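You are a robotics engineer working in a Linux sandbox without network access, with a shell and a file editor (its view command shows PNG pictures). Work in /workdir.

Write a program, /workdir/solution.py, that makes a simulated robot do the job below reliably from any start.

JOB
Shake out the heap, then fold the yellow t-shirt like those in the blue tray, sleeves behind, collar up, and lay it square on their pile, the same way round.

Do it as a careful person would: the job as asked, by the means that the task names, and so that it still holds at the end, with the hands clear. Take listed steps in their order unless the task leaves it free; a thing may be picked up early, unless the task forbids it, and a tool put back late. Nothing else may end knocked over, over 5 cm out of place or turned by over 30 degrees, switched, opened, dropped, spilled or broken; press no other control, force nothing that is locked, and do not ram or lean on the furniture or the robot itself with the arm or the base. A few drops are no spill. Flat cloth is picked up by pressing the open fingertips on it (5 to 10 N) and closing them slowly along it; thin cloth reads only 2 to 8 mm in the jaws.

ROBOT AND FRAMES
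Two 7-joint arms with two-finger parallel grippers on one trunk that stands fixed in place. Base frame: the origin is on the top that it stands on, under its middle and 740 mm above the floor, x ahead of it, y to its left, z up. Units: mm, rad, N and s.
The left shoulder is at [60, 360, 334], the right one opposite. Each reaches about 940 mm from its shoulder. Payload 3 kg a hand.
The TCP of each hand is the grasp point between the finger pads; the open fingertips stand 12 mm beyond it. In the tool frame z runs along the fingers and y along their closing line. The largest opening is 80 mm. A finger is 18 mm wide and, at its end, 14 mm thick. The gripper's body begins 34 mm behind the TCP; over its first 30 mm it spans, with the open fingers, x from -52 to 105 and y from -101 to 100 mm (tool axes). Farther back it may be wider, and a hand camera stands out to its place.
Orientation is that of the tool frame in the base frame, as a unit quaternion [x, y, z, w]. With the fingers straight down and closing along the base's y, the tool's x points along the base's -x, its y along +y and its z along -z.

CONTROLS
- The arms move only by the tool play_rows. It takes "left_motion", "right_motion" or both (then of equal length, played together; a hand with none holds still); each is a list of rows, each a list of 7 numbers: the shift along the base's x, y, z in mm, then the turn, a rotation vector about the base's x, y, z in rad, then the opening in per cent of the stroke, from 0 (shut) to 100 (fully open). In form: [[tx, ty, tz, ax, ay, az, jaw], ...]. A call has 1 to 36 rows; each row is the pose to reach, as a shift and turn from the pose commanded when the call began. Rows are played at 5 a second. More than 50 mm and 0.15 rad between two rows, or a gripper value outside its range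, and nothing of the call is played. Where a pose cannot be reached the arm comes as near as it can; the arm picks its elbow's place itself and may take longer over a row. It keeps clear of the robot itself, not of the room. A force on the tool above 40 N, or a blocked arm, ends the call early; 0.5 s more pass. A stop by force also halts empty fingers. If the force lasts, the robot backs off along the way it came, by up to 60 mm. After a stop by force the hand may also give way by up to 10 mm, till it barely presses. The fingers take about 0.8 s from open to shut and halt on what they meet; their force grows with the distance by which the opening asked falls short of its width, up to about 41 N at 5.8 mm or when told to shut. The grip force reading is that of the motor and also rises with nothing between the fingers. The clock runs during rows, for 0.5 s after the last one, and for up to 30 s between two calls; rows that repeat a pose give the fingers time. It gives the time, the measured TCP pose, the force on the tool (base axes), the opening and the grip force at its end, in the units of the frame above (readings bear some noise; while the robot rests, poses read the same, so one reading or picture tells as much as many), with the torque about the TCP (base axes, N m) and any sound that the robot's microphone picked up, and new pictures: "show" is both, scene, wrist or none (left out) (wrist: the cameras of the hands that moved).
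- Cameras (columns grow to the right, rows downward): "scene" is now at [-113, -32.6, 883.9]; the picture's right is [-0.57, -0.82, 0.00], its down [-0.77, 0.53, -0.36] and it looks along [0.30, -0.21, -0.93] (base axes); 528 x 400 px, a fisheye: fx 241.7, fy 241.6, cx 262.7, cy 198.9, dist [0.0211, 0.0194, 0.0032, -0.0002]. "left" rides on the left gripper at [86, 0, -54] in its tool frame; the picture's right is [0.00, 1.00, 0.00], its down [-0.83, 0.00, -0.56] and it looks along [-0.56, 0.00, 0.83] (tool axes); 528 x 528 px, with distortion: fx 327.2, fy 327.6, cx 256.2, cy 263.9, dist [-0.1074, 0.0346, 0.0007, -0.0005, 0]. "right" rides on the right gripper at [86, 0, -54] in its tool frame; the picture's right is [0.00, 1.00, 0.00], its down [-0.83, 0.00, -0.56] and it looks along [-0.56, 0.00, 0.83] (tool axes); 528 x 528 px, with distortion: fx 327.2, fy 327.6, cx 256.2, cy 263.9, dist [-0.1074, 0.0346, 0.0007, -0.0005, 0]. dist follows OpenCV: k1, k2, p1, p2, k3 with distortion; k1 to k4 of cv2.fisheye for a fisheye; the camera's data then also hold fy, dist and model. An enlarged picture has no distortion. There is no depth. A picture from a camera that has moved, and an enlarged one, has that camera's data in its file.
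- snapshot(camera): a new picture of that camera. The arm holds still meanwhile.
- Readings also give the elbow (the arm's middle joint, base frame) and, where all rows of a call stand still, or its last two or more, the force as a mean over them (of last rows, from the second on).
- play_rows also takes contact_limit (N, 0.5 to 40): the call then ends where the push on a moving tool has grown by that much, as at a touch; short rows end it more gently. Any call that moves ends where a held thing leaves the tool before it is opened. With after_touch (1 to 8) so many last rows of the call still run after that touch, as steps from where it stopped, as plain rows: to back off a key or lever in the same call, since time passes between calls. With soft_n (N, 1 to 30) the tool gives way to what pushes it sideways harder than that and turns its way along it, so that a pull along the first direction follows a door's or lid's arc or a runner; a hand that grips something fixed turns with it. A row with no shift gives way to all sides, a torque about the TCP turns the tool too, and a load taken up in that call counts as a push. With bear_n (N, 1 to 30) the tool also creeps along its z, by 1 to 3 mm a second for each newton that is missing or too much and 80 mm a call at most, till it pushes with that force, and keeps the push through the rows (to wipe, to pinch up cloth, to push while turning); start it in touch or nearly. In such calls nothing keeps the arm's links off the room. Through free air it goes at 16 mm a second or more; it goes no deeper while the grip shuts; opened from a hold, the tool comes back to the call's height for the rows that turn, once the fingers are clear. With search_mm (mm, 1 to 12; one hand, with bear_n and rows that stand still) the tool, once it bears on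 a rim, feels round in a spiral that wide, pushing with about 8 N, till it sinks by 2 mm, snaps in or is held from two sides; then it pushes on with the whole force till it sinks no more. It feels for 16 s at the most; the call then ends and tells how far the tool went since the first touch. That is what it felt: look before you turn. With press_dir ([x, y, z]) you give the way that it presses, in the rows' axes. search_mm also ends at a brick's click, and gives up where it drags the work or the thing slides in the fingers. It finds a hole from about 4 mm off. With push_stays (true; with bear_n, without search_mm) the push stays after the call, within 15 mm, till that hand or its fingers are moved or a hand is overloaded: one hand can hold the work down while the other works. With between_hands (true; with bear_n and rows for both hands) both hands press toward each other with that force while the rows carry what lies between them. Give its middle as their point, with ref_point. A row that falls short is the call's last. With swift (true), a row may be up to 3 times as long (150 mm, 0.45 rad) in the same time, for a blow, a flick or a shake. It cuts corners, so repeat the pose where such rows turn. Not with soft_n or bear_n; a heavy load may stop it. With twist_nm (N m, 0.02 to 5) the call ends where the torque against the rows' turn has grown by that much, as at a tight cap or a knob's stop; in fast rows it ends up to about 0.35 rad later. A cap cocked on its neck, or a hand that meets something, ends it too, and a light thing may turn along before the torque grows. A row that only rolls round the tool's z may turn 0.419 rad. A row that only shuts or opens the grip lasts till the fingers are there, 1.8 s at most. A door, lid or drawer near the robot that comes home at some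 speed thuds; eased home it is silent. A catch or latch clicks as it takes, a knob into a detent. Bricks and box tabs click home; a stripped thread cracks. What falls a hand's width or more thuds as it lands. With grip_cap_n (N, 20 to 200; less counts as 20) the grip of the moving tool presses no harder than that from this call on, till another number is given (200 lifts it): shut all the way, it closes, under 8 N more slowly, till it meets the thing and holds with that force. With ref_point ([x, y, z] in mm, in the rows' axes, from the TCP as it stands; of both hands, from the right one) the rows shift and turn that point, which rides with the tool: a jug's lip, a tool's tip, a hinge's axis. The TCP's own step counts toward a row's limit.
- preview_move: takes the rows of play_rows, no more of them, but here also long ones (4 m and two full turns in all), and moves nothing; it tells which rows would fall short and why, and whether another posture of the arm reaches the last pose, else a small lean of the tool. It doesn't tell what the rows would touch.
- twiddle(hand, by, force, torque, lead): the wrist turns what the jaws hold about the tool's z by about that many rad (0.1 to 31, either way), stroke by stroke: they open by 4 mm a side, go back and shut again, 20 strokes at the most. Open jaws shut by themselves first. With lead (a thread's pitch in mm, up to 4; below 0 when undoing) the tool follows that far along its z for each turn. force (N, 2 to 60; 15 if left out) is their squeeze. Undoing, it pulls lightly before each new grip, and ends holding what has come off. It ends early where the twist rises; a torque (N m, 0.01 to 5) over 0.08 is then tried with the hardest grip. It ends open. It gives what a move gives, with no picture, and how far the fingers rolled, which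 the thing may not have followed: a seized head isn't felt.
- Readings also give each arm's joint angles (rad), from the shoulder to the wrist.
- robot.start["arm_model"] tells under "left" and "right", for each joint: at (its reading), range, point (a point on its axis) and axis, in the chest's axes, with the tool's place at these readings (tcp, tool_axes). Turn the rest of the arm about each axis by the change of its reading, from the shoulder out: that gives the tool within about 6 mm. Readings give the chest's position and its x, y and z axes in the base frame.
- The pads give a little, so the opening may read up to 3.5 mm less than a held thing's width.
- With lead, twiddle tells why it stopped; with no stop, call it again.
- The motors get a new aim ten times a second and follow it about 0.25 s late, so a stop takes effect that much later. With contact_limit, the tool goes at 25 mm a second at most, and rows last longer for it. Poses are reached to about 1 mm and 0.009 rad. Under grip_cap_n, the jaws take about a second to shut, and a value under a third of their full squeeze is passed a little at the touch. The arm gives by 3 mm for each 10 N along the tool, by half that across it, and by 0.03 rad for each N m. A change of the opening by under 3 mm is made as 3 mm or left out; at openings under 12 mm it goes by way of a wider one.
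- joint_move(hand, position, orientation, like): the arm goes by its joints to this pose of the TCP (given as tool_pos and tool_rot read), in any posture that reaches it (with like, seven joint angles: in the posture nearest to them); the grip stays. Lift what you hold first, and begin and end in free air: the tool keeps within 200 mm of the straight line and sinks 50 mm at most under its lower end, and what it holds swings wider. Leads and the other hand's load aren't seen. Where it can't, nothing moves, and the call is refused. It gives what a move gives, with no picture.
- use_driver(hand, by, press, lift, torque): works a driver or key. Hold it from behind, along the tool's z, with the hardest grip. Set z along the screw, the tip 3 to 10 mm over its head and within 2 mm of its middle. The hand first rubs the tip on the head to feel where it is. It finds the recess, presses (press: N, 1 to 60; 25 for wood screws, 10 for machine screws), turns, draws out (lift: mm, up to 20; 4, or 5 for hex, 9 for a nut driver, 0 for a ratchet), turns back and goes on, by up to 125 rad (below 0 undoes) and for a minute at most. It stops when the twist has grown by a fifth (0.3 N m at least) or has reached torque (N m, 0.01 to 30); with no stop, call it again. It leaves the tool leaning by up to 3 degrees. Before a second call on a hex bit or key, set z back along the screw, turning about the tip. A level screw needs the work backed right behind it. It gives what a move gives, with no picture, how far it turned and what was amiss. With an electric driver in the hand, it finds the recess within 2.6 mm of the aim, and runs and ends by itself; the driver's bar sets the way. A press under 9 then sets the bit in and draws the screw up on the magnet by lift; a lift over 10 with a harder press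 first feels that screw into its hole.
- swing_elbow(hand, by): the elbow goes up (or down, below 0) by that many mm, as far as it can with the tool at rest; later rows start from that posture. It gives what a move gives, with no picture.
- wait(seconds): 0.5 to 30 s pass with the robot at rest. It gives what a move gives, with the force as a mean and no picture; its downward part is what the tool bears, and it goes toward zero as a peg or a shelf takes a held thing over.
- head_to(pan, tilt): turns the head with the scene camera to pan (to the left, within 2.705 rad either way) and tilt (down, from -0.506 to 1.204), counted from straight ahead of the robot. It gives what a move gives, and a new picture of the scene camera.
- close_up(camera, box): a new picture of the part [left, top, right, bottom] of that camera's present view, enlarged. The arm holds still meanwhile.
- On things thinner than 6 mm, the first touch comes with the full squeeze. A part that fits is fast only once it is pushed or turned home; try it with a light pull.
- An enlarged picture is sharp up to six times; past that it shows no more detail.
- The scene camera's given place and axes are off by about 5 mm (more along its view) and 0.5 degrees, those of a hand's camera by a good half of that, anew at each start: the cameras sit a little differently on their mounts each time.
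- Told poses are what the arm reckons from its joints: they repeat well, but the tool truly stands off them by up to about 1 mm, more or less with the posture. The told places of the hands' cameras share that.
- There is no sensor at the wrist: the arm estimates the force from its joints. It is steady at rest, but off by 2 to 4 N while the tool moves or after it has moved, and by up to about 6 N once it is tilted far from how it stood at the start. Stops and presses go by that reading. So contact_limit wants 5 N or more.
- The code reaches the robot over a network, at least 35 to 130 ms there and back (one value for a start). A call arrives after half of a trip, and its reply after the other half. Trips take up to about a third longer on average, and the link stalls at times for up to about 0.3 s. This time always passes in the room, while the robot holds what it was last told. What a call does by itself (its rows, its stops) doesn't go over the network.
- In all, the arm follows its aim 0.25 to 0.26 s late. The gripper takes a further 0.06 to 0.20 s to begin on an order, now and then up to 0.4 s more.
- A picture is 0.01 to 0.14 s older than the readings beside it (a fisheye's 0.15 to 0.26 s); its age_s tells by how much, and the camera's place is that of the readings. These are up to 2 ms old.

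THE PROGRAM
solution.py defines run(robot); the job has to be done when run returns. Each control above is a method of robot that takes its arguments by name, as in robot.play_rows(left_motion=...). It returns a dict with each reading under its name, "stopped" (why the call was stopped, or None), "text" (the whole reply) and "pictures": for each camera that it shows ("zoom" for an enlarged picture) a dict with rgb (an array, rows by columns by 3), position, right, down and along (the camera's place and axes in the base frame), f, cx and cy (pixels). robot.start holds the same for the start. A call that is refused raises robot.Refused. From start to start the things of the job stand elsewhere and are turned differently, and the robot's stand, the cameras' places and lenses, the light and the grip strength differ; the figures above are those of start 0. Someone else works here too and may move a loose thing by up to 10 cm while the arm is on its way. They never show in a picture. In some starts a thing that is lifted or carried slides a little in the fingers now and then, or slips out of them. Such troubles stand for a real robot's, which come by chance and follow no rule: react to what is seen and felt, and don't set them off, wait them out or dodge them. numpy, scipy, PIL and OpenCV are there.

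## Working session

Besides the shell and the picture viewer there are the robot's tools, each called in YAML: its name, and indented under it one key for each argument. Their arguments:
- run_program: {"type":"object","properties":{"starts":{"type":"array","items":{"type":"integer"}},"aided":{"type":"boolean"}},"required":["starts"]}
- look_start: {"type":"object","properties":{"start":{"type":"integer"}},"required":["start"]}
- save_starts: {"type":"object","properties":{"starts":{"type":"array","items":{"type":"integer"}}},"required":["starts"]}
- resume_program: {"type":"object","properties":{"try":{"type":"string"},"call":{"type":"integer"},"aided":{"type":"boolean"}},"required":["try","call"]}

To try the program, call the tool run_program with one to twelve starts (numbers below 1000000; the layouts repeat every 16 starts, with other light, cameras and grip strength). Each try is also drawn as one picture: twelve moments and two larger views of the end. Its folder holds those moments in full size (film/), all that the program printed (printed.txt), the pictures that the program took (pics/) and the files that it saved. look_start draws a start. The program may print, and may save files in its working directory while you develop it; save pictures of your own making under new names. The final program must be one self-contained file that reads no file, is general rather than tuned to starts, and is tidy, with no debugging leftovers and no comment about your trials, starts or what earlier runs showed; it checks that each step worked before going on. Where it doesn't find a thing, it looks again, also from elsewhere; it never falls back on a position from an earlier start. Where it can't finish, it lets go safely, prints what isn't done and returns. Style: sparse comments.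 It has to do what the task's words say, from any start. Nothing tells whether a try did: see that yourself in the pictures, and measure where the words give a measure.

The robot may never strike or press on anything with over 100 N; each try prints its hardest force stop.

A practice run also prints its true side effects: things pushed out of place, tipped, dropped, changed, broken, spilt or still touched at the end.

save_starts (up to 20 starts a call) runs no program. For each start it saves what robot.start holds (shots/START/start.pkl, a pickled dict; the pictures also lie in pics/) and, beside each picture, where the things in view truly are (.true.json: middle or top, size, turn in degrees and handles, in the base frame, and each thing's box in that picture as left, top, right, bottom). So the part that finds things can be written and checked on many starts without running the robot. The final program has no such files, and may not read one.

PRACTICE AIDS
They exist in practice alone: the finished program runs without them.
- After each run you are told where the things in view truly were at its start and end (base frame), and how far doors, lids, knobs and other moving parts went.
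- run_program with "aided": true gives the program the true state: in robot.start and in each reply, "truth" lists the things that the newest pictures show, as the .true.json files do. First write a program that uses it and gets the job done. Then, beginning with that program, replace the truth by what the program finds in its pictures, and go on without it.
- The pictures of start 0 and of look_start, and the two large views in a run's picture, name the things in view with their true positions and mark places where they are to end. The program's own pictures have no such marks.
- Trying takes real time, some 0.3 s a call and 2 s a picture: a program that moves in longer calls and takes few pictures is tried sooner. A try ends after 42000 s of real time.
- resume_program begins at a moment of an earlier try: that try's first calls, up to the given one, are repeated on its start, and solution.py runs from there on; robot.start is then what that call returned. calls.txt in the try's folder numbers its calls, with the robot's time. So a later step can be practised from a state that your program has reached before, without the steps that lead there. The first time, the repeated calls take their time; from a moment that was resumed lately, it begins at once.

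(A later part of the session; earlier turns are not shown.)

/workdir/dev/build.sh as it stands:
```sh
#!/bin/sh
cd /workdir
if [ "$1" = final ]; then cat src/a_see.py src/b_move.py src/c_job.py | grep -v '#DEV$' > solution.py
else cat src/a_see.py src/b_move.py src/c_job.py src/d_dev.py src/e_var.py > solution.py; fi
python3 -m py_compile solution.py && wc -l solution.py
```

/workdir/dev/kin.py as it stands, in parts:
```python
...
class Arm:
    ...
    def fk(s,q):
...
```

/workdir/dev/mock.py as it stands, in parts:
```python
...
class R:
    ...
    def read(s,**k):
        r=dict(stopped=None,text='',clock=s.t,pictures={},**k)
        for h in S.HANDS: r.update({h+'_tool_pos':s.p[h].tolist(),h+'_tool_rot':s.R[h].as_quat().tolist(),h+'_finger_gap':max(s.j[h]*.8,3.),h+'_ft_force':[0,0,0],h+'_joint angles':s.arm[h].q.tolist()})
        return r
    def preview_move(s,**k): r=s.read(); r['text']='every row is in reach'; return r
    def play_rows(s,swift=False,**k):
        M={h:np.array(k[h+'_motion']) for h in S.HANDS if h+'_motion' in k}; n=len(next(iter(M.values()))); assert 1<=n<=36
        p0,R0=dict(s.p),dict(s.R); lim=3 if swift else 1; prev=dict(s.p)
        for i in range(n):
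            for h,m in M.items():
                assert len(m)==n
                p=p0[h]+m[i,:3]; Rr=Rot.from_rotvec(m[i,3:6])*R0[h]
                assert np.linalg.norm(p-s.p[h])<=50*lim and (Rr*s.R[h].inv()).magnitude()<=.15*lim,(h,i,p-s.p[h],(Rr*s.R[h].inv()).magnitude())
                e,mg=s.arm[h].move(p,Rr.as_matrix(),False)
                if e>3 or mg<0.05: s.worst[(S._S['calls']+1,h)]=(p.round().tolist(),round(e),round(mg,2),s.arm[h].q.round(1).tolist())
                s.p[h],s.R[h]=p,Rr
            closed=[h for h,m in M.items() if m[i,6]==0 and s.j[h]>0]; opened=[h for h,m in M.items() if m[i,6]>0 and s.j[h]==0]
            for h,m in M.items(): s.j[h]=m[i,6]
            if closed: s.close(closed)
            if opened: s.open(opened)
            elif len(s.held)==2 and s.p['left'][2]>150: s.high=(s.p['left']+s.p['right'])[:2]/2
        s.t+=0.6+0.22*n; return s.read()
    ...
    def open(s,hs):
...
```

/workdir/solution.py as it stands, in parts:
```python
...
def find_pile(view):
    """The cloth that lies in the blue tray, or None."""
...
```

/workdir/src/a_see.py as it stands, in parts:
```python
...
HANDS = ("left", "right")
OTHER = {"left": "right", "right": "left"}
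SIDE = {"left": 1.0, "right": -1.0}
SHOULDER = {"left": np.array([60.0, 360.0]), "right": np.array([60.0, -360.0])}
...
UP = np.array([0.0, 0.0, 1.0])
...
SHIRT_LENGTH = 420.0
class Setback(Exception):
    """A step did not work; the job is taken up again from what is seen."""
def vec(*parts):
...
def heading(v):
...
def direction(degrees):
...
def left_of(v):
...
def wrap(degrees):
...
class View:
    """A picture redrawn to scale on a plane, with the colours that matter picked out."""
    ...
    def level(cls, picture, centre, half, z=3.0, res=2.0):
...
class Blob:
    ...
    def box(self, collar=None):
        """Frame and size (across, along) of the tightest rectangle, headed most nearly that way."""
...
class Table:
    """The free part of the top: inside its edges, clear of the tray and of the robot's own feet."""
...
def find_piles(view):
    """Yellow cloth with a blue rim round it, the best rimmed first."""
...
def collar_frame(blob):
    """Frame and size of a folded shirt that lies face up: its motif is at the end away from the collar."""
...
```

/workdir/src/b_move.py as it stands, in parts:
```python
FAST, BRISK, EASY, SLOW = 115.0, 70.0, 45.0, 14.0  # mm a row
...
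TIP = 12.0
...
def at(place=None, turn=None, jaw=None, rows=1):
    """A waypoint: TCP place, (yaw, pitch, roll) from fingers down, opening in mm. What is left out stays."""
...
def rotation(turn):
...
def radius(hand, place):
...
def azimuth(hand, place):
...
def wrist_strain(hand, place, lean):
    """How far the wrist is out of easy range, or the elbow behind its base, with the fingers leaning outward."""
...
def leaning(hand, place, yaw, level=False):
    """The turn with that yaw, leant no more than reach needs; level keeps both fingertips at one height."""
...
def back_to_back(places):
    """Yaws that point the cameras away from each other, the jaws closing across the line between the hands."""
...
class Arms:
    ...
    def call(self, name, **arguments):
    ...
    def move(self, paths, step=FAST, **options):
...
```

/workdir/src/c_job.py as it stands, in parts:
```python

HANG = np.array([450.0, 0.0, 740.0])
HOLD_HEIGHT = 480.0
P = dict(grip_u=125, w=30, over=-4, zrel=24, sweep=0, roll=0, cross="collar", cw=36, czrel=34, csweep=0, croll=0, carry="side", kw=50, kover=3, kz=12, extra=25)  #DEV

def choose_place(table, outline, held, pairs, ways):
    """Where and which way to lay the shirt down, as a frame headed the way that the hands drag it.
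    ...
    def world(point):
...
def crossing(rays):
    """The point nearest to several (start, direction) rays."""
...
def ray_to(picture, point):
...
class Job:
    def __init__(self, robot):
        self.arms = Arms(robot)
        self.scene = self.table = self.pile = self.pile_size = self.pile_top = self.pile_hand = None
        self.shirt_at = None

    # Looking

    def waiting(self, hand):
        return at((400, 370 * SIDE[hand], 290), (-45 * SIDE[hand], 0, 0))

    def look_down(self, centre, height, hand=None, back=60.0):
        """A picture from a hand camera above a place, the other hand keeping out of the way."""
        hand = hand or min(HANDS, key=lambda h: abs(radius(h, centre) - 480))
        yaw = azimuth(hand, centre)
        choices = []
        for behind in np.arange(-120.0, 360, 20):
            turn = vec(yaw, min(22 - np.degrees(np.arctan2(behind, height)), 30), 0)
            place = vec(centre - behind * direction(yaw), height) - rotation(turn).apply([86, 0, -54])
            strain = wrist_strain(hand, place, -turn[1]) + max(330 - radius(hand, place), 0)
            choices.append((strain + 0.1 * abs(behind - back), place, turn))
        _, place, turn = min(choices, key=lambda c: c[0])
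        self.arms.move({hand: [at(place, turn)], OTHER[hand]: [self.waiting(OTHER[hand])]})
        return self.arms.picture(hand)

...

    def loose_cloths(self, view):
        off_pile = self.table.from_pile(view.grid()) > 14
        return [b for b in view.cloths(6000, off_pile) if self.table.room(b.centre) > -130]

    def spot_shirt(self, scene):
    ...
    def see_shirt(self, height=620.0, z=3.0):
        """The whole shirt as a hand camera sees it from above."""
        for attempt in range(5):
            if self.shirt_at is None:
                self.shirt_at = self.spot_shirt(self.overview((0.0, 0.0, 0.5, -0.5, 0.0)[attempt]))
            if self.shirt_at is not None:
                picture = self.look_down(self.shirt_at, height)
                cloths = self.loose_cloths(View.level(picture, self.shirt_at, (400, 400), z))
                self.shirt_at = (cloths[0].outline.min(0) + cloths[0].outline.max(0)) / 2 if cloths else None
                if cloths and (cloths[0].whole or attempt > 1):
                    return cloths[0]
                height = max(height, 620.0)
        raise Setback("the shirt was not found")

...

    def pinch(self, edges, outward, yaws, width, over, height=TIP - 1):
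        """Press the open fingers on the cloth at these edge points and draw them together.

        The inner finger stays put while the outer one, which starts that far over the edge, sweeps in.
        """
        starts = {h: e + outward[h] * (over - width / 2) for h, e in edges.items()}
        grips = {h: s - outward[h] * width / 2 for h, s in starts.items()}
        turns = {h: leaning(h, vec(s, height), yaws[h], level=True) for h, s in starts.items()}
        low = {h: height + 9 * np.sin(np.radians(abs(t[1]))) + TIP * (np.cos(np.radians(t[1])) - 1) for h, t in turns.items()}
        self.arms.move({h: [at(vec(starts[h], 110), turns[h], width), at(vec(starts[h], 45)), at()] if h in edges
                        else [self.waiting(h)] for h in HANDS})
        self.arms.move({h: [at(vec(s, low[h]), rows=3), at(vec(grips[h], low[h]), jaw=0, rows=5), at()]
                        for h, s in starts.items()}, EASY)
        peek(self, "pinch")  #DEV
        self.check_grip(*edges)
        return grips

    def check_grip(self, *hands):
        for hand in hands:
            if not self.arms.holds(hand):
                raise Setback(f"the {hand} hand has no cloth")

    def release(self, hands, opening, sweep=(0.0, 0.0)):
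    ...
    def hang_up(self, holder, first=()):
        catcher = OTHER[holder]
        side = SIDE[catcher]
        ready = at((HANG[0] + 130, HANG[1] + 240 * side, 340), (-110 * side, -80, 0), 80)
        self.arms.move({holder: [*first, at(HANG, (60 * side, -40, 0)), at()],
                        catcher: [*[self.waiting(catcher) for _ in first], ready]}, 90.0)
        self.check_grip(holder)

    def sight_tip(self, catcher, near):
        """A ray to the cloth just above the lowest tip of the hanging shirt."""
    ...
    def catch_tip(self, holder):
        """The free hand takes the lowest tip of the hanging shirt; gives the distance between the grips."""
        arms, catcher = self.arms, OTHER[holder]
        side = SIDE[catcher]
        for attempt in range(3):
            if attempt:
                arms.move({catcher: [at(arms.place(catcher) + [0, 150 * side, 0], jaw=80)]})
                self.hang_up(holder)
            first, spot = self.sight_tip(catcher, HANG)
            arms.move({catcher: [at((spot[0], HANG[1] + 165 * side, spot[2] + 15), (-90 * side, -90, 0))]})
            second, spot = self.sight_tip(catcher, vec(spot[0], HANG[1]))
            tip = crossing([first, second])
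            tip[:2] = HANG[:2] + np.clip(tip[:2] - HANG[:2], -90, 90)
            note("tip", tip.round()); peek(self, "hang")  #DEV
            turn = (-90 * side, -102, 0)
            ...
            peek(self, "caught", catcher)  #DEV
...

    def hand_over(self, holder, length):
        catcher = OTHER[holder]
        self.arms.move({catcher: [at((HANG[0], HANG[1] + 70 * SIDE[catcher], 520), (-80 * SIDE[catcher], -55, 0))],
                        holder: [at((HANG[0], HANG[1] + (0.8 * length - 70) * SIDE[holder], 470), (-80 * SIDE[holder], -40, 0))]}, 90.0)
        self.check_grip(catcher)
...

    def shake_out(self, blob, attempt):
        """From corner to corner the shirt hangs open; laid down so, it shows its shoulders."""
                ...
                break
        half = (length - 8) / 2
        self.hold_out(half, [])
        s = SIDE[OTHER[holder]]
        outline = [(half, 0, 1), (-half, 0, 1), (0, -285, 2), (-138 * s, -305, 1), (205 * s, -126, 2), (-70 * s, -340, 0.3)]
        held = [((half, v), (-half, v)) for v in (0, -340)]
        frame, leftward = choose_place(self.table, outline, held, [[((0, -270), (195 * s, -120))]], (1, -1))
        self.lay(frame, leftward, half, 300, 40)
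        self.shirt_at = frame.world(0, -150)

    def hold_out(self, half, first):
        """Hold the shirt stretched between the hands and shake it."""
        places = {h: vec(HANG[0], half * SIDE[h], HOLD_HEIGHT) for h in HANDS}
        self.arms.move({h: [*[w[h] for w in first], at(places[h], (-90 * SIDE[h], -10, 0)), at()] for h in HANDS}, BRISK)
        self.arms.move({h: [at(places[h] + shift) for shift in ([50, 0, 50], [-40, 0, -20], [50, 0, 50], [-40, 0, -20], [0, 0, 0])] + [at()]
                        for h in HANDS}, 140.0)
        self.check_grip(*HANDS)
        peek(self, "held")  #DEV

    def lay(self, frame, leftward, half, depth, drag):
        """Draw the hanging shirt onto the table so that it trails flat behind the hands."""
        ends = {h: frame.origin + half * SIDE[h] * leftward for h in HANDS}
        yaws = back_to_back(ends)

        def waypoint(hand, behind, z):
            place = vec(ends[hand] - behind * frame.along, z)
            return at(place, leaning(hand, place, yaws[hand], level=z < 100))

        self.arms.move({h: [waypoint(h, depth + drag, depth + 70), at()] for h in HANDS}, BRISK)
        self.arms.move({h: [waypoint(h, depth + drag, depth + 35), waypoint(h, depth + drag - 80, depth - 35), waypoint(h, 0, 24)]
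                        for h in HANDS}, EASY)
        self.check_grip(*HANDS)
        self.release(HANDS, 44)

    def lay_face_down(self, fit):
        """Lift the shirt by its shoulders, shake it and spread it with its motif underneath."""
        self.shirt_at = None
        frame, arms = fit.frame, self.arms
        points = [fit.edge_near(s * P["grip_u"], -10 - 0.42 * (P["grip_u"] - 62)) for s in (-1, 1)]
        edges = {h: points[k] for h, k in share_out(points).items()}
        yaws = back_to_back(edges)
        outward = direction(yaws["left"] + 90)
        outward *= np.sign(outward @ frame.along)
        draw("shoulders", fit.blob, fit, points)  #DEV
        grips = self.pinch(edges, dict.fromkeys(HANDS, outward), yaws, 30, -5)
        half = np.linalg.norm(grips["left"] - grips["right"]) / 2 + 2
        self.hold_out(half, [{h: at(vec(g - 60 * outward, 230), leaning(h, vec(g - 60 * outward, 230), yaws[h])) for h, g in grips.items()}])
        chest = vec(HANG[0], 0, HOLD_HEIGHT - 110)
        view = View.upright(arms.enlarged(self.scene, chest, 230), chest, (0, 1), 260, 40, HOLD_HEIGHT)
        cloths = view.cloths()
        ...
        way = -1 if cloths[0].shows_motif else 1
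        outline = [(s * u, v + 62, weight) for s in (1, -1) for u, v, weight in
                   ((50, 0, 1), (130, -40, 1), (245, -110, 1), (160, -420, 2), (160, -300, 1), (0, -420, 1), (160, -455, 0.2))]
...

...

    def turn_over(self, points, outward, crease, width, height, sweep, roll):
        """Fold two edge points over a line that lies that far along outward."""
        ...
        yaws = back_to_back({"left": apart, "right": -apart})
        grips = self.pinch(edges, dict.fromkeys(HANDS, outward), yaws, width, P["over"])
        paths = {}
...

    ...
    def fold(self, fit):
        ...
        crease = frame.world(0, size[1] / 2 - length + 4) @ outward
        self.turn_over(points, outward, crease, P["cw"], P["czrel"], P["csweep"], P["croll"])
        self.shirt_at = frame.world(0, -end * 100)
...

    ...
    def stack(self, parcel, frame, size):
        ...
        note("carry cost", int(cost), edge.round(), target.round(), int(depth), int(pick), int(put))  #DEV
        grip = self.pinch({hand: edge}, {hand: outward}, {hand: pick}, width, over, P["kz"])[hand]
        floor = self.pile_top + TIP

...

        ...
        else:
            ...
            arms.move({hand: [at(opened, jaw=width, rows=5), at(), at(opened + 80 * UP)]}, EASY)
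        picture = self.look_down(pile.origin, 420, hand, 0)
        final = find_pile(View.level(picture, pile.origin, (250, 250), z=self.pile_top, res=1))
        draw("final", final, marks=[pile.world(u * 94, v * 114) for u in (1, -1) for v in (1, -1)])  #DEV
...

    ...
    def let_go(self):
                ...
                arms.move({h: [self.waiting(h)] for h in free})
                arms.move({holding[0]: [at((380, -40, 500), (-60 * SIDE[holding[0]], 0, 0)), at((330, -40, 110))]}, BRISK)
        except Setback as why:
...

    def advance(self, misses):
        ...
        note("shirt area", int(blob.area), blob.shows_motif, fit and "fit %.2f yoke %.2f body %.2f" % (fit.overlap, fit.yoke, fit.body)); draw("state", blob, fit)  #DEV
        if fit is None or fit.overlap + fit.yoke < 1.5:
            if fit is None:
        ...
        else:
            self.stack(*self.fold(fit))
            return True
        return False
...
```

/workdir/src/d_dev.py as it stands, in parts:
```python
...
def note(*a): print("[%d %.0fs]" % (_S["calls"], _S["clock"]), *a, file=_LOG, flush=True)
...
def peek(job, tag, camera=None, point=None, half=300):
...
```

```bash
cd /workdir; python3 - <<'E'
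p='src/c_job.py'; s=open(p).read()
def rep(a,b,n=1):
    global s
    assert s.count(a)>=1,a
    s=s.replace(a,b)
def between(a,b,new):
    global s
    i=s.index(a); j=s.index(b,i); s=s[:i]+new+s[j:]
rep("HANG = np.array([450.0, 0.0, 740.0])\nHOLD_HEIGHT = 480.0","HANG = {hand: np.array([555.0, 70 * SIDE[hand], 740.0]) for hand in HANDS}\nHOLD = np.array([540.0, 0.0, 480.0])")
rep("P = dict(grip_u=125,","P = dict(shift=1, bear=7, lroll=45, eroll=15, zlay=24, grip_u=145,")
rep("at((400, 370 * SIDE[hand], 290), (-45 * SIDE[hand], 0, 0))","at((520, 400 * SIDE[hand], 380), (-30 * SIDE[hand], 0, 0))")
between("    def look_down(","    def loose_cloths(",'''    def look_down(self, centre, height, hands=HANDS, back=60.0):
        """A picture from a hand camera above a place, the other hand keeping out of the way."""
        choices = []
        for hand in hands:
            yaw = azimuth(hand, centre)
            for behind in np.arange(-200.0, 360, 20):
                turn = vec(yaw, min(22 - np.degrees(np.arctan2(behind, height)), 35), 0)
                place = vec(centre - behind * direction(yaw), height) - rotation(turn).apply([86, 0, -54])
                strain = wrist_strain(hand, place, -turn[1]) + max(330 - radius(hand, place), 0)
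                strain += 0.1 * abs(behind - back) + 0.02 * abs(radius(hand, centre) - 480)
                choices.append((strain, hand, place, turn))
        _, hand, place, turn = min(choices, key=lambda c: c[0])
        self.arms.move({hand: [at(place, turn)], OTHER[hand]: [self.waiting(OTHER[hand])]})
        return self.arms.picture(hand)

    def overview(self, attempt=0):
        """A picture of the whole top; later attempts take it with the head and the arms elsewhere."""
        aside = (400, 400, 140)[attempt % 3]
        self.arms.move({h: [at((520, aside * SIDE[h], 380), (-30 * SIDE[h], 0, 0))] for h in HANDS})
        self.scene = self.arms.call("head_to", pan=(0.0, 0.6, -0.6, 0.3)[attempt % 4], tilt=0.95)["pictures"]["scene"]
        return self.scene

    def survey(self):
        for attempt in range(6):
            piles = find_piles(View.level(self.overview(attempt), (450, 0), (650, 1000), z=24, res=4))
            if piles and self.measure_pile(piles[0].centre):
                if attempt:
                    self.overview()
                self.table = Table(View.level(self.scene, (450, 0), (650, 950), z=0, res=4), self.pile)
                note("edges", [(int(heading(n)), int(o)) for n, o in self.table.edges])  #DEV
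                self.shirt_at = self.spot_shirt(self.scene)
                return
        raise Setback("the tray with the pile was not found")

    def measure_pile(self, centre):
        """Place, size and height of the pile, the height from two views of its motif."""
        self.pile_hand = min(HANDS, key=lambda h: radius(h, centre))
        rays = []
        for height, back in ((450, 330), (450, 330), (400, -100), (400, -100)):
            if len(rays) == (back < 0):
                picture = self.look_down(centre, height, [self.pile_hand], back)
                for pile in find_piles(View.level(picture, centre, (320, 320), z=24))[:1]:
                    centre = pile.centre
                    if pile.whole and pile.shows_motif:
                        self.pile, self.pile_size = collar_frame(pile)
                        rays.append(ray_to(picture, vec(pile.motif.mean(0), 24)))
        if len(rays) == 2:
            self.pile_top = float(np.clip(crossing(rays)[2], 15, 120))
            pile = find_piles(View.level(picture, centre, (320, 320), z=self.pile_top - 15))[0]
            self.pile, self.pile_size = pile.box(self.pile.angle)
            note("pile", self.pile.origin.round(), round(wrap(self.pile.angle)), self.pile_size.round(), "top", round(self.pile_top, 1), "rays", round(np.degrees(np.arccos(rays[0][1] @ rays[1][1]))))  #DEV
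        return len(rays) == 2

''')
rep("self.overview((0.0, 0.0, 0.5, -0.5, 0.0)[attempt])","self.overview(attempt)")
between("    def pinch(","    def check_grip(",'''    def pinch(self, edges, outward, yaws, width, over, thickness=6):
        """Press the open fingers on the cloth at these edge points and draw them together.

        The inner finger stays put while the outer one, which starts that far over the edge, sweeps in.
        """
        arms = self.arms
        starts = {h: e + outward[h] * (over - width / 2) for h, e in edges.items()}
        grips = {h: s - outward[h] * width / 2 * P["shift"] for h, s in starts.items()}
        turns = {h: leaning(h, vec(s, TIP), yaws[h], level=True) for h, s in starts.items()}
        low = {h: thickness + 9 * np.sin(np.radians(abs(t[1]))) + TIP * np.cos(np.radians(t[1])) for h, t in turns.items()}
        arms.move({h: [at(vec(starts[h], 110), turns[h], width), at(vec(starts[h], low[h] + 25)), at(vec(starts[h], low[h]), rows=2)]
                   if h in edges else [self.waiting(h)] for h in HANDS})
        arms.move({h: [at(rows=4), at(vec(grips[h], low[h]), jaw=0, rows=5), at()] for h in edges}, EASY, bear_n=P["bear"])
        for hand in edges:
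            arms.aim[hand][2] = arms.place(hand)[2]
            peek(self, "pinch", hand)  #DEV
        self.check_grip(*edges)
        return grips

''')
rep('''        ready = at((HANG[0] + 130, HANG[1] + 240 * side, 340), (-110 * side, -80, 0), 80)
        self.arms.move({holder: [*first, at(HANG, (60 * side, -40, 0)), at()],''','''        ready = at(HANG[holder] + [115, 245 * side, -400], (-115 * side, -80, 0), 80)
        self.arms.move({holder: [*first, at(HANG[holder], (45 * side, -40, 0)), at()],''')
rep('''        side = SIDE[catcher]
        for attempt in range(3):''','''        side, hang = SIDE[catcher], HANG[holder]
        for attempt in range(3):''')
rep("self.sight_tip(catcher, HANG)","self.sight_tip(catcher, hang)")
rep("at((spot[0], HANG[1] + 165 * side","at((spot[0], hang[1] + 165 * side")
rep("vec(spot[0], HANG[1]))","vec(spot[0], hang[1]))")
rep("tip[:2] = HANG[:2] + np.clip(tip[:2] - HANG[:2], -90, 90)","tip[:2] = hang[:2] + np.clip(tip[:2] - hang[:2], -90, 90)")
rep('''        self.arms.move({catcher: [at((HANG[0], HANG[1] + 70 * SIDE[catcher], 520), (-80 * SIDE[catcher], -55, 0))],
                        holder: [at((HANG[0], HANG[1] + (0.8 * length - 70) * SIDE[holder], 470), (-80 * SIDE[holder], -40, 0))]}, 90.0)''',
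'''        self.arms.move({catcher: [at((575, 0.4 * length * SIDE[catcher], 520), (-70 * SIDE[catcher], -55, 0))],
                        holder: [at((575, 0.4 * length * SIDE[holder], 470), (-70 * SIDE[holder], -40, 0))]}, 90.0)''')
between("        half = (length - 8) / 2","        s = SIDE[OTHER","        half = (length - 8) / 2\n        self.hold_out(half, [])\n        self.shake(1, 0)\n")
rep("self.lay(frame, leftward, half, 300, 40)","self.lay(frame, leftward, half, 300, 40, 0, 0)")
between("    def hold_out(","    def lay_face_down(",'''    def hold_out(self, half, first):
        """Hold the shirt stretched between the hands."""
        self.arms.move({h: [*[w[h] for w in first], at(HOLD + [0, half * SIDE[h], 0], (-90 * SIDE[h], -10, 0)), at()]
                        for h in HANDS}, BRISK)
        self.check_grip(*HANDS)

    def shake(self, way, trail):
        """Shake the held shirt, the fingers trailing by that angle for a drag away from the robot or towards it."""
        paths = {}
        for hand in HANDS:
            place = self.arms.aim[hand][:3]
            paths[hand] = [at(turn=(-90 * SIDE[hand], -10, -trail * way * SIDE[hand]))][:int(trail > 0)]
            paths[hand] += [at(place + [way * x, 0, z]) for x, z in ((50, 50), (-40, -20), (50, 50), (-40, -20), (0, 0), (0, 0))]
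        self.arms.move(paths, 140.0)
        self.check_grip(*HANDS)
        peek(self, "held")  #DEV

    def lay(self, frame, leftward, half, depth, drag, trail, last_trail):
        """Draw the hanging shirt onto the table so that it trails flat behind the hands."""
        ends = {h: frame.origin + half * SIDE[h] * leftward for h in HANDS}
        yaws = back_to_back(ends)

        def waypoint(hand, behind, z, trail):
            place = vec(ends[hand] - behind * frame.along, z)
            turn = leaning(hand, place, yaws[hand], level=z < 100)
            if trail:
                turn[2] = -trail * np.sign(left_of(direction(yaws[hand])) @ frame.along)
            return at(place, turn)

        self.arms.move({h: [waypoint(h, depth + drag, depth + 70, trail), at()] for h in HANDS}, BRISK)
        self.arms.move({h: [waypoint(h, depth + drag, depth + 35, trail), waypoint(h, depth + drag - 80, depth - 35, trail),
                            waypoint(h, 0, P["zlay"] + 0.2 * last_trail, last_trail)] for h in HANDS}, EASY)
        self.check_grip(*HANDS)
        self.release(HANDS, 44)

''')
rep("chest = vec(HANG[0], 0, HOLD_HEIGHT - 110)","chest = HOLD - 110 * UP")
rep("260, 40, HOLD_HEIGHT)","260, 40, HOLD[2])")
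between("        outline = [(s * u, v + 62","        self.shirt_at = frame.world(0, -150)\n\n    # Folding",'''        self.shake(way, P["lroll"])
        drop = 25 + 0.42 * (P["grip_u"] - 62)
        outline = [(s * u, v + drop, weight) for s in (1, -1) for u, v, weight in
                   ((50, 0, 1), (130, -40, 1), (245, -110, 1), (160, -420, 2), (160, -300, 1), (0, -420, 1), (160, -455, 0.2))]
        held = [((half, v), (-half, v)) for v in (0, drop - 457)]
        sides = [[((s * 215, drop - 120), (s * 135, drop - 400)), ((-s * 25, drop - 120), (s * 55, drop - 400))] for s in (1, -1)]
        ends = [[((75, drop - 45), (-75, drop - 45)), ((75, drop - 400), (-75, drop - 400))]]
        frame, leftward = choose_place(self.table, outline, held, sides + ends, (way,))
        self.lay(frame, leftward, half, SHIRT_LENGTH - drop, 40, min(P["lroll"], 35), P["eroll"])
''')
rep('''    def turn_over(self, points, outward, crease, width, height, sweep, roll):''','''    def turn_over(self, points, outward, crease, width, height, sweep, roll, thickness=6):''')
rep('''yaws, width, P["over"])''','''yaws, width, P["over"], thickness)''')
rep('''P["csweep"], P["croll"])''','''P["csweep"], P["croll"], 10)''')
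rep('''width, over, P["kz"])[hand]''','''width, over, 16)[hand]''')
rep('''picture = self.look_down(pile.origin, 420, hand, 0)
        final = find_pile(View.level(picture, pile.origin, (250, 250), z=self.pile_top, res=1))''','''picture = self.look_down(pile.origin, 420, [hand], 0)
        final = (find_piles(View.level(picture, pile.origin, (250, 250), z=self.pile_top, res=1)) + [None])[0]''')
rep("at((380, -40, 500), (-60 * SIDE[holding[0]], 0, 0)), at((330, -40, 110))","at((450, 0, 500), (-60 * SIDE[holding[0]], 0, 0)), at((330, 0, 110))")
between("        if fit is None or fit.overlap + fit.yoke < 1.5:","        else:\n            self.stack(",'''        if fit is None or fit.overlap < 0.82 or fit.yoke + fit.body < 0.8:
            if fit is None:
                blob = self.loose_cloths(View.level(blob.view.picture, blob.centre, (300, 300), z=40))[0]
            self.shake_out(blob, misses)
        elif fit.body < 0.6 or blob.shows_motif or (fit.overlap < 0.95 or fit.yoke < 0.7) and self.lays < 2:
            self.lay_face_down(fit)
            self.lays += 1
''')
rep("        self.shirt_at = None\n\n    # Looking","        self.shirt_at = None\n        self.lays = 0\n\n    # Looking")
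open(p,'w').write(s)
p='dev/mock.py'; s=open(p).read()
rep("r.update({h+'_tool_pos'","r.update({h+'_elbow':s.arm[h].fk(s.arm[h].q)[2][3].tolist(),h+'_tool_pos'")
rep("def play_rows(s,swift=False,**k):","def play_rows(s,swift=False,bear_n=0,**k):")
rep("                s.p[h],s.R[h]=p,Rr\n","                s.p[h],s.R[h]=p,Rr; el=(s.arm[h].fk(s.arm[h].q)[2][3][:2]-S.SHOULDER[h])*[1,S.SIDE[h]]; w=(el[1]-el[0])/2**.5\n                if w>85: s.worst[(S._S['calls']+1,h,'elbow')]=(p.round().tolist(),round(w))\n")
open(p,'w').write(s)
E
cat > src/e_var.py <<'E'
LIMITS = dict(setbacks=2, clock=230, real=5600)
_S1=dict(w=30,over=-4,zrel=24,sweep=0,roll=0); _S2=dict(w=30,over=3,zrel=22,sweep=25,roll=0); _S3=dict(w=24,over=-4,zrel=34,sweep=0,roll=20); _S4=dict(w=36,over=3,zrel=29,sweep=35,roll=15)
_C1=dict(cross="collar",cw=36,czrel=34,csweep=0,croll=0); _C2=dict(cross="collar",cw=36,czrel=27,csweep=35,croll=0); _C3=dict(cross="collar",cw=30,czrel=50,csweep=0,croll=25); _C4=dict(cross="hem",cw=36,czrel=30,csweep=25,croll=0)
def _v(s,c,carry,kw,gu,lroll,eroll,**k): return dict(s,**c,carry=carry,kw=kw,grip_u=gu,lroll=lroll,eroll=eroll,**k)
VARIANTS = {10:_v(_S1,_C1,"side",50,145,45,15),13:_v(_S2,_C2,"collar",50,165,70,20),14:_v(_S3,_C3,"fold",50,145,70,0),7:_v(_S4,_C4,"collar",60,185,45,20),
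 1:_v(_S2,_C1,"collar",60,145,70,20),2:_v(_S1,_C2,"fold",50,165,45,15,shift=0),3:_v(_S3,_C4,"fold",50,145,45,0,shift=0),5:_v(_S4,_C3,"collar",65,145,70,15),
 8:_v(_S1,_C4,"fold",50,165,70,0),9:_v(_S2,_C3,"collar",45,145,45,20,shift=0),12:_v(_S3,_C2,"fold",36,165,45,20),4:_v(_S4,_C1,"corner",60,185,70,20,shift=0)}
E
dev/build.sh; for s in 10 13 1 5 9 12; do (python3 dev/mock.py $s 1; python3 dev/mock.py $s -1) 2>&1 | cut -c1-230; done
```

```text
1120 solution.py
== 10 1 t=112 ['place [340. 140.] 160 cost 70', 'place [560. 140.] 50 cost 897', 'carry cost 91 [ 453. -141.] [511. 492.] 149 49 2', 'END']
   IK (42, 'left') ([590.0, 148.0, 530.0], 37, np.float64(0.03), [-0.1, 0.8, 1.0, 0.6, 0.0, 2.5, -0.8])
   IK (42, 'right') ([590.0, -148.0, 530.0], 37, np.float64(0.03), [-0.1, 0.8, 1.0, 0.6, 0.0, 2.5, -0.8])
   IK (44, 'left', 'elbow') ([190.0, -72.0, 430.0], 87)
   IK (45, 'left', 'elbow') ([190.0, -72.0, 395.0], 86)
   IK (58, 'left') ([356.0, 254.0, 110.0], 0, np.float64(0.05), [0.6, -0.2, -0.3, 3.0, -0.1, 0.3, -1.8])
== 10 -1 t=118 ['place [340. 140.] 160 cost 70', 'place [320. 160.] 130 cost 489', 'carry cost 63 [ 435. -122.] [506. 595.] 148 -229 2', 'END']
   IK (42, 'left', 'elbow') ([490.0, 148.0, 530.0], 101)
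   IK (42, 'right', 'elbow') ([490.0, -148.0, 530.0], 102)
   IK (45, 'left') ([433.0, 255.0, 27.0], 14, np.float64(0.0), [0.5, 0.4, -0.1, 2.6, 1.8, 0.1, -3.6])
   IK (46, 'left') ([433.0, 255.0, 27.0], 8, np.float64(0.0), [0.8, 0.4, -0.3, 2.6, 1.8, 0.2, -3.6])
== 13 1 t=115 ['place [340. 140.] 160 cost 70', 'place [ 560. -120.] -50 cost 889', 'carry cost 37 [304. 194.] [459. 537.] 181 -139 -91', 'END']
   IK (42, 'left') ([590.0, 166.0, 530.0], 69, np.float64(0.08), [-0.2, 1.3, 1.7, 0.6, 0.0, 2.7, -0.1])
   IK (42, 'right') ([590.0, -166.0, 530.0], 67, np.float64(0.08), [-0.1, 1.3, 1.7, 0.5, -0.0, 2.7, -0.1])
   IK (49, 'right') ([349.0, -237.0, 110.0], 0, np.float64(0.05), [0.0, -0.2, 0.4, 3.0, 0.2, 0.3, -2.0])
== 13 -1 t=120 ['place [340. 140.] 160 cost 70', 'place [320. 140.] 140 cost 458', 'carry cost 52 [ 631. -116.] [459. 537.] 180 -130 88', 'END']
   IK (45, 'left') ([427.0, 267.0, 28.0], 4, np.float64(0.0), [1.4, 0.6, -0.9, 2.6, 2.1, 0.5, -3.6])
   IK (46, 'left') ([427.0, 267.0, 28.0], 0, np.float64(0.03), [1.5, 0.6, -1.0, 2.7, 2.1, 0.6, -3.6])
== 1 1 t=114 ['place [ 320. -140.] -150 cost 100', 'place [ 560. -140.] -50 cost 545', 'carry cost 36 [305. 171.] [ 514. -467.] 171 40 -42', 'END']
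   IK (42, 'left') ([590.0, 147.0, 530.0], 72, np.float64(0.2), [-0.1, 1.3, 1.7, 0.5, -0.0, 2.7, -0.1])
   IK (42, 'right') ([590.0, -147.0, 530.0], 73, np.float64(0.19), [-0.1, 1.3, 1.7, 0.5, 0.0, 2.7, -0.1])
   IK (45, 'left') ([672.0, -46.0, 28.0], 7, np.float64(0.21), [0.5, 1.5, 0.5, 0.3, -0.6, 1.7, -1.8])
   IK (46, 'left') ([672.0, -46.0, 68.0], 4, np.float64(0.2), [0.6, 1.5, 0.1, 0.3, -0.2, 1.7, -1.8])
   IK (47, 'left') ([520.0, 400.0, 380.0], 390, np.float64(0.0), [-0.4, 1.7, -0.1, 0.1, 1.2, 3.0, 0.3])
   IK (49, 'left') ([225.0, 31.0, 18.0], 478, np.float64(0.0), [0.4, 1.7, -0.1, 0.1, 1.3, 2.8, 1.0])
   IK (50, 'left') ([237.0, 41.0, 18.0], 475, np.float64(0.0), [0.4, 1.7, -0.1, 0.1, 1.3, 2.8, 0.9])
   IK (53, 'left') ([290.0, 86.0, 22.0], 478, np.float64(0.0), [0.2, 1.7, -0.1, 0.1, 1.3, 2.9, 0.8])
   IK (55, 'left') ([310.0, 102.0, 102.0], 424, np.float64(0.0), [0.2, 1.7, -0.1, 0.1, 1.3, 2.9, 0.8])
   IK (56, 'left') ([520.0, 400.0, 380.0], 405, np.float64(0.0), [-0.5, 1.7, -0.2, 0.1, 1.3, 2.9, 0.4])
   IK (58, 'left') ([455.0, 225.0, 18.0], 429, np.float64(0.0), [-0.3, 1.7, -0.2, 0.1, 1.1, 2.8, 0.1])
   IK (59, 'left') ([443.0, 215.0, 18.0], 429, np.float64(0.0), [-0.3, 1.7, -0.2, 0.1, 1.1, 2.8, 0.2])
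   IK (62, 'left') ([389.0, 169.0, 22.0], 460, np.float64(0.0), [-0.2, 1.7, -0.2, 0.1, 1.2, 2.8, 0.4])
   IK (64, 'left') ([370.0, 153.0, 102.0], 414, np.float64(0.0), [-0.0, 1.7, -0.1, 0.1, 1.3, 2.9, 0.5])
   IK (65, 'left') ([484.0, 12.0, 546.0], 210, np.float64(0.0), [0.5, 1.1, -0.5, 0.1, 0.8, 2.7, 0.3])
   IK (67, 'left') ([644.0, -108.0, 22.0], 135, np.float64(0.0), [0.6, 1.7, -0.1, 0.1, 0.1, 1.7, -1.7])
   IK (68, 'left') ([632.0, -94.0, 22.0], 152, np.float64(0.0), [0.7, 1.7, -0.0, 0.1, 0.0, 1.9, -1.8])
   IK (71, 'left') ([394.0, 188.0, 34.0], 415, np.float64(0.0), [1.0, 1.7, 0.1, 0.1, -1.1, 2.9, -2.7])
   IK (73, 'left') ([394.0, 188.0, 114.0], 402, np.float64(0.0), [1.1, 1.7, 0.1, 0.1, -1.3, 2.9, -2.8])
   IK (74, 'left') ([411.0, 48.0, 376.0], 366, np.float64(0.0), [1.1, 1.7, 0.2, 0.1, -1.3, 3.0, -1.0])
   IK (77, 'left') ([520.0, 400.0, 380.0], 403, np.float64(0.0), [0.3, 1.7, 0.2, 0.1, -1.3, 2.9, -1.6])
   IK (87, 'left') ([520.0, 400.0, 380.0], 403, np.float64(0.0), [0.3, 1.7, 0.2, 0.1, -1.3, 2.9, -1.6])
== 1 -1 t=117 ['place [ 320. -140.] -150 cost 100', 'place [ 300. -120.] -140 cost 609', 'carry cost 30 [613. 144.] [ 515. -466.] 173 130 137', 'END']
   IK (45, 'right') ([394.0, -232.0, 28.0], 0, np.float64(0.01), [1.6, 0.6, -0.9, 2.7, 2.2, 0.5, -3.6])
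   IK (82, 'right', 'elbow') ([380.0, -612.0, 277.0], 90)
== 5 1 t=115 ['place [320. 160.] 150 cost 71', 'place [560. 200.] 40 cost 4836', 'carry cost 93 [257. -54.] [787. 421.] 163 -49 -132', 'END']
   IK (42, 'left') ([590.0, 147.0, 530.0], 73, np.float64(0.19), [-0.2, 1.3, 1.7, 0.6, 0.0, 2.7, -0.1])
   IK (42, 'right') ([590.0, -147.0, 530.0], 72, np.float64(0.2), [-0.1, 1.3, 1.7, 0.5, -0.0, 2.7, -0.1])
   IK (45, 'left', 'elbow') ([368.0, 230.0, 146.0], 85)
   IK (46, 'left', 'elbow') ([466.0, 312.0, 107.0], 92)
   IK (47, 'left', 'elbow') ([463.0, 277.0, 180.0], 87)
   IK (58, 'left', 'elbow') ([376.0, 352.0, 18.0], 229)
   IK (59, 'left', 'elbow') ([388.0, 338.0, 18.0], 210)
   IK (62, 'left', 'elbow') ([444.0, 271.0, 84.0], 117)
   IK (71, 'right') ([332.0, -94.0, 50.0], 31, np.float64(0.0), [1.5, 0.6, -0.8, 2.9, -0.5, -0.6, -0.9])
   IK (73, 'right') ([332.0, -94.0, 130.0], 0, np.float64(0.03), [1.9, -0.0, -1.0, 3.0, 0.2, -0.3, -1.6])
   IK (74, 'right') ([377.0, 50.0, 376.0], 533, np.float64(0.0), [0.6, 0.5, 0.6, 0.7, 2.9, -0.6, -3.0])
   IK (77, 'right') ([520.0, -400.0, 380.0], 310, np.float64(0.0), [-1.0, 0.3, 1.2, 1.5, 2.8, -0.6, -3.5])
   IK (87, 'right') ([520.0, -400.0, 380.0], 310, np.float64(0.0), [-1.0, 0.3, 1.2, 1.5, 2.8, -0.6, -3.5])
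== 5 -1 t=117 ['place [320. 160.] 150 cost 71', 'place [340. 220.] 130 cost 970', 'carry cost 104 [602. -85.] [787. 421.] 165 -140 47', 'END']
   IK (45, 'left') ([452.0, 314.0, 27.0], 14, np.float64(0.0), [0.4, 0.4, -0.1, 2.6, 1.6, 0.2, -3.6])
   IK (46, 'left') ([452.0, 314.0, 27.0], 14, np.float64(0.0), [0.5, 0.4, -0.2, 2.6, 1.6, 0.2, -3.6])
== 9 1 t=115 ['place [320. 160.] 150 cost 71', 'place [560. 200.] 40 cost 4777', 'carry cost 93 [261. -52.] [773. 464.] 181 -49 -132', 'END']
   IK (42, 'left') ([590.0, 147.0, 530.0], 37, np.float64(0.03), [-0.1, 0.8, 1.0, 0.6, 0.0, 2.5, -0.8])
   IK (42, 'right') ([590.0, -147.0, 530.0], 36, np.float64(0.03), [-0.1, 0.8, 0.9, 0.7, 0.0, 2.5, -0.8])
   IK (45, 'right') ([654.0, 88.0, 28.0], 17, np.float64(0.31), [0.6, 1.4, 0.0, 0.5, -0.0, 1.6, -1.6])
   IK (46, 'right') ([654.0, 88.0, 108.0], 12, np.float64(0.37), [0.7, 1.3, -0.0, 0.5, -0.0, 1.7, -1.6])
   IK (58, 'left') ([374.0, 354.0, 110.0], 0, np.float64(0.05), [0.4, -0.2, -0.4, 3.0, -0.2, 0.3, -2.3])
   IK (71, 'right') ([322.0, -101.0, 50.0], 24, np.float64(0.0), [1.3, 0.4, -0.5, 2.9, -0.2, -0.6, -1.2])
   IK (73, 'right') ([322.0, -101.0, 130.0], 3, np.float64(0.0), [1.4, -0.0, -0.5, 3.0, 0.3, -0.3, -1.7])
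   IK (74, 'right') ([377.0, 50.0, 376.0], 533, np.float64(0.0), [0.6, 0.5, 0.6, 0.7, 2.9, -0.6, -3.0])
   IK (74, 'left', 'elbow') ([470.0, 336.0, 338.0], 89)
   IK (77, 'right') ([520.0, -400.0, 380.0], 310, np.float64(0.0), [-1.0, 0.3, 1.2, 1.5, 2.8, -0.6, -3.5])
   IK (87, 'right') ([520.0, -400.0, 380.0], 310, np.float64(0.0), [-1.0, 0.3, 1.2, 1.5, 2.8, -0.6, -3.5])
== 9 -1 t=118 ['place [320. 160.] 150 cost 71', 'place [340. 220.] 130 cost 956', 'carry cost 102 [601. -83.] [771. 465.] 185 -139 47', 'END']
   IK (42, 'left', 'elbow') ([490.0, 147.0, 530.0], 99)
   IK (42, 'right', 'elbow') ([490.0, -147.0, 530.0], 103)
   IK (45, 'left') ([452.0, 314.0, 28.0], 31, np.float64(0.0), [0.6, 0.4, -0.4, 2.6, 1.8, 0.3, -3.6])
   IK (46, 'left') ([452.0, 314.0, 68.0], 5, np.float64(0.0), [1.4, 0.5, -1.2, 2.7, 1.7, 0.7, -3.6])
   IK (58, 'left') ([190.0, 33.0, 43.0], 11, np.float64(0.0), [2.9, 1.1, -1.3, 2.7, 1.6, 1.0, -0.7])
== 12 1 t=113 ['place [300. 120.] 150 cost 1069', 'place [520. -80.] -50 cost 10518', 'carry cost 69 [413.  57.] [ 296. -540.] 197 40 -42', 'END']
   IK (42, 'left') ([540.0, 168.0, 480.0], 170, np.float64(0.0), [0.4, 1.2, 0.7, 0.1, -0.0, 3.0, -0.9])
   IK (42, 'right') ([590.0, -168.0, 530.0], 30, np.float64(0.02), [-0.1, 0.9, 0.9, 0.5, -0.0, 2.6, -0.8])
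   IK (44, 'left') ([397.0, 328.0, 422.0], 820, np.float64(0.0), [-2.9, 0.5, -1.6, 0.1, -1.6, 2.9, -3.6])
   IK (44, 'left', 'elbow') ([397.0, 328.0, 422.0], 86)
   IK (44, 'right', 'elbow') ([140.0, 112.0, 422.0], 99)
   IK (45, 'left') ([648.0, 28.0, 28.0], 1443, np.float64(0.0), [-2.9, 0.8, -1.6, 0.1, -1.6, 2.6, -3.6])
   IK (45, 'left', 'elbow') ([648.0, 28.0, 28.0], 149)
   IK (45, 'right', 'elbow') ([174.0, 71.0, 340.0], 90)
   IK (46, 'left') ([648.0, 28.0, 108.0], 1389, np.float64(0.0), [-2.9, 0.8, -1.6, 0.1, -1.6, 2.6, -3.6])
   IK (46, 'left', 'elbow') ([648.0, 28.0, 108.0], 149)
   IK (47, 'left') ([429.0, 30.0, 544.0], 1634, np.float64(0.0), [-2.9, 1.6, -1.5, 0.1, -1.6, 1.1, -3.6])
   IK (47, 'left', 'elbow') ([429.0, 30.0, 544.0], 236)
   IK (49, 'left') ([188.0, 94.0, 19.0], 1485, np.float64(0.0), [-2.9, 1.5, -1.6, 0.1, -1.7, 1.2, -3.6])
   IK (49, 'left', 'elbow') ([188.0, 94.0, 19.0], 235)
   IK (50, 'left') ([198.0, 101.0, 19.0], 1489, np.float64(0.0), [-2.9, 1.5, -1.6, 0.1, -1.7, 1.2, -3.6])
   IK (50, 'left', 'elbow') ([198.0, 101.0, 19.0], 235)
   IK (53, 'left') ([246.0, 142.0, 34.0], 1340, np.float64(0.0), [-2.9, 1.7, -1.2, 0.1, -1.6, 1.8, -3.6])
   IK (53, 'left', 'elbow') ([246.0, 142.0, 34.0], 232)
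   IK (55, 'left') ([246.0, 142.0, 114.0], 1246, np.float64(0.0), [-2.9, 1.7, -0.7, 0.1, -1.6, 1.7, -3.6])
   IK (55, 'left', 'elbow') ([246.0, 142.0, 114.0], 238)
   IK (56, 'left') ([432.0, 30.0, 544.0], 1444, np.float64(0.0), [-2.9, 1.7, -0.3, 0.1, -1.5, 1.7, -3.6])
   IK (56, 'left', 'elbow') ([432.0, 30.0, 544.0], 252)
   IK (58, 'left') ([412.0, 281.0, 18.0], 1305, np.float64(0.0), [-2.3, 1.7, -0.1, 0.1, -1.7, 1.9, -3.6])
   IK (58, 'left', 'elbow') ([412.0, 281.0, 18.0], 299)
   IK (59, 'left') ([403.0, 273.0, 18.0], 1297, np.float64(0.0), [-2.3, 1.7, -0.1, 0.1, -1.7, 1.9, -3.6])
   IK (59, 'left', 'elbow') ([403.0, 273.0, 18.0], 299)
   IK (62, 'left') ([355.0, 232.0, 34.0], 1288, np.float64(0.0), [-2.4, 1.7, -0.1, 0.1, -1.7, 1.9, -3.6])
   IK (62, 'left', 'elbow') ([355.0, 232.0, 34.0], 299)
   IK (64, 'left') ([355.0, 232.0, 114.0], 1279, np.float64(0.0), [-2.4, 1.7, -0.1, 0.1, -1.6, 1.9, -3.6])
   IK (64, 'left', 'elbow') ([355.0, 232.0, 114.0], 299)
   IK (65, 'left') ([457.0, 61.0, 544.0], 1507, np.float64(0.0), [-2.3, 1.7, -0.0, 0.1, -1.6, 1.8, -3.6])
   IK (65, 'left', 'elbow') ([457.0, 61.0, 544.0], 299)
   IK (67, 'left') ([600.0, -40.0, 22.0], 258, np.float64(0.0), [0.9, 1.7, 0.2, 0.1, -0.4, 2.3, -2.0])
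   IK (67, 'left', 'elbow') ([559.0, -11.0, 234.0], 167)
   IK (68, 'left') ([589.0, -26.0, 22.0], 206, np.float64(0.0), [0.7, 1.7, 0.0, 0.1, -0.0, 2.4, -1.8])
   IK (71, 'left') ([362.0, 244.0, 27.0], 493, np.float64(0.0), [1.1, 1.7, 0.1, 0.1, -1.3, 2.9, -2.9])
   IK (73, 'left') ([340.0, 270.0, 107.0], 460, np.float64(0.0), [0.9, 1.7, 0.1, 0.1, -1.5, 3.0, -3.1])
   IK (74, 'left') ([520.0, 400.0, 380.0], 403, np.float64(0.0), [0.3, 1.7, 0.1, 0.1, -1.3, 2.9, -1.6])
   IK (77, 'left') ([520.0, 400.0, 380.0], 403, np.float64(0.0), [0.3, 1.7, 0.2, 0.1, -1.3, 2.9, -1.6])
   IK (87, 'left') ([520.0, 400.0, 380.0], 403, np.float64(0.0), [0.3, 1.7, 0.2, 0.1, -1.3, 2.9, -1.6])
== 12 -1 t=115 ['place [300. 120.] 150 cost 1069', 'place [280. -60.] -140 cost 4905', 'carry cost 73 [418.  56.] [ 295. -540.] 200 130 137', 'END']
   IK (42, 'left', 'elbow') ([490.0, 168.0, 530.0], 109)
   IK (42, 'right', 'elbow') ([490.0, -168.0, 530.0], 109)
   IK (45, 'right') ([388.0, -188.0, 28.0], 0, np.float64(0.01), [-0.3, 0.6, 0.8, 2.9, 0.5, -0.6, -2.4])
   IK (46, 'right') ([388.0, -188.0, 108.0], 0, np.float64(0.05), [-0.8, 0.1, 1.3, 3.0, 0.2, -0.2, -2.0])
   IK (47, 'right') ([410.0, -224.0, 153.0], 21, np.float64(0.0), [-2.5, 0.2, 2.8, 3.0, -0.3, 0.1, -1.4])
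   IK (47, 'right', 'elbow') ([520.0, -400.0, 380.0], 116)
   IK (49, 'right', 'elbow') ([443.0, -235.0, 303.0], 108)
   IK (56, 'right', 'elbow') ([520.0, -400.0, 380.0], 143)
   IK (58, 'right', 'elbow') ([494.0, -304.0, 245.0], 109)
```

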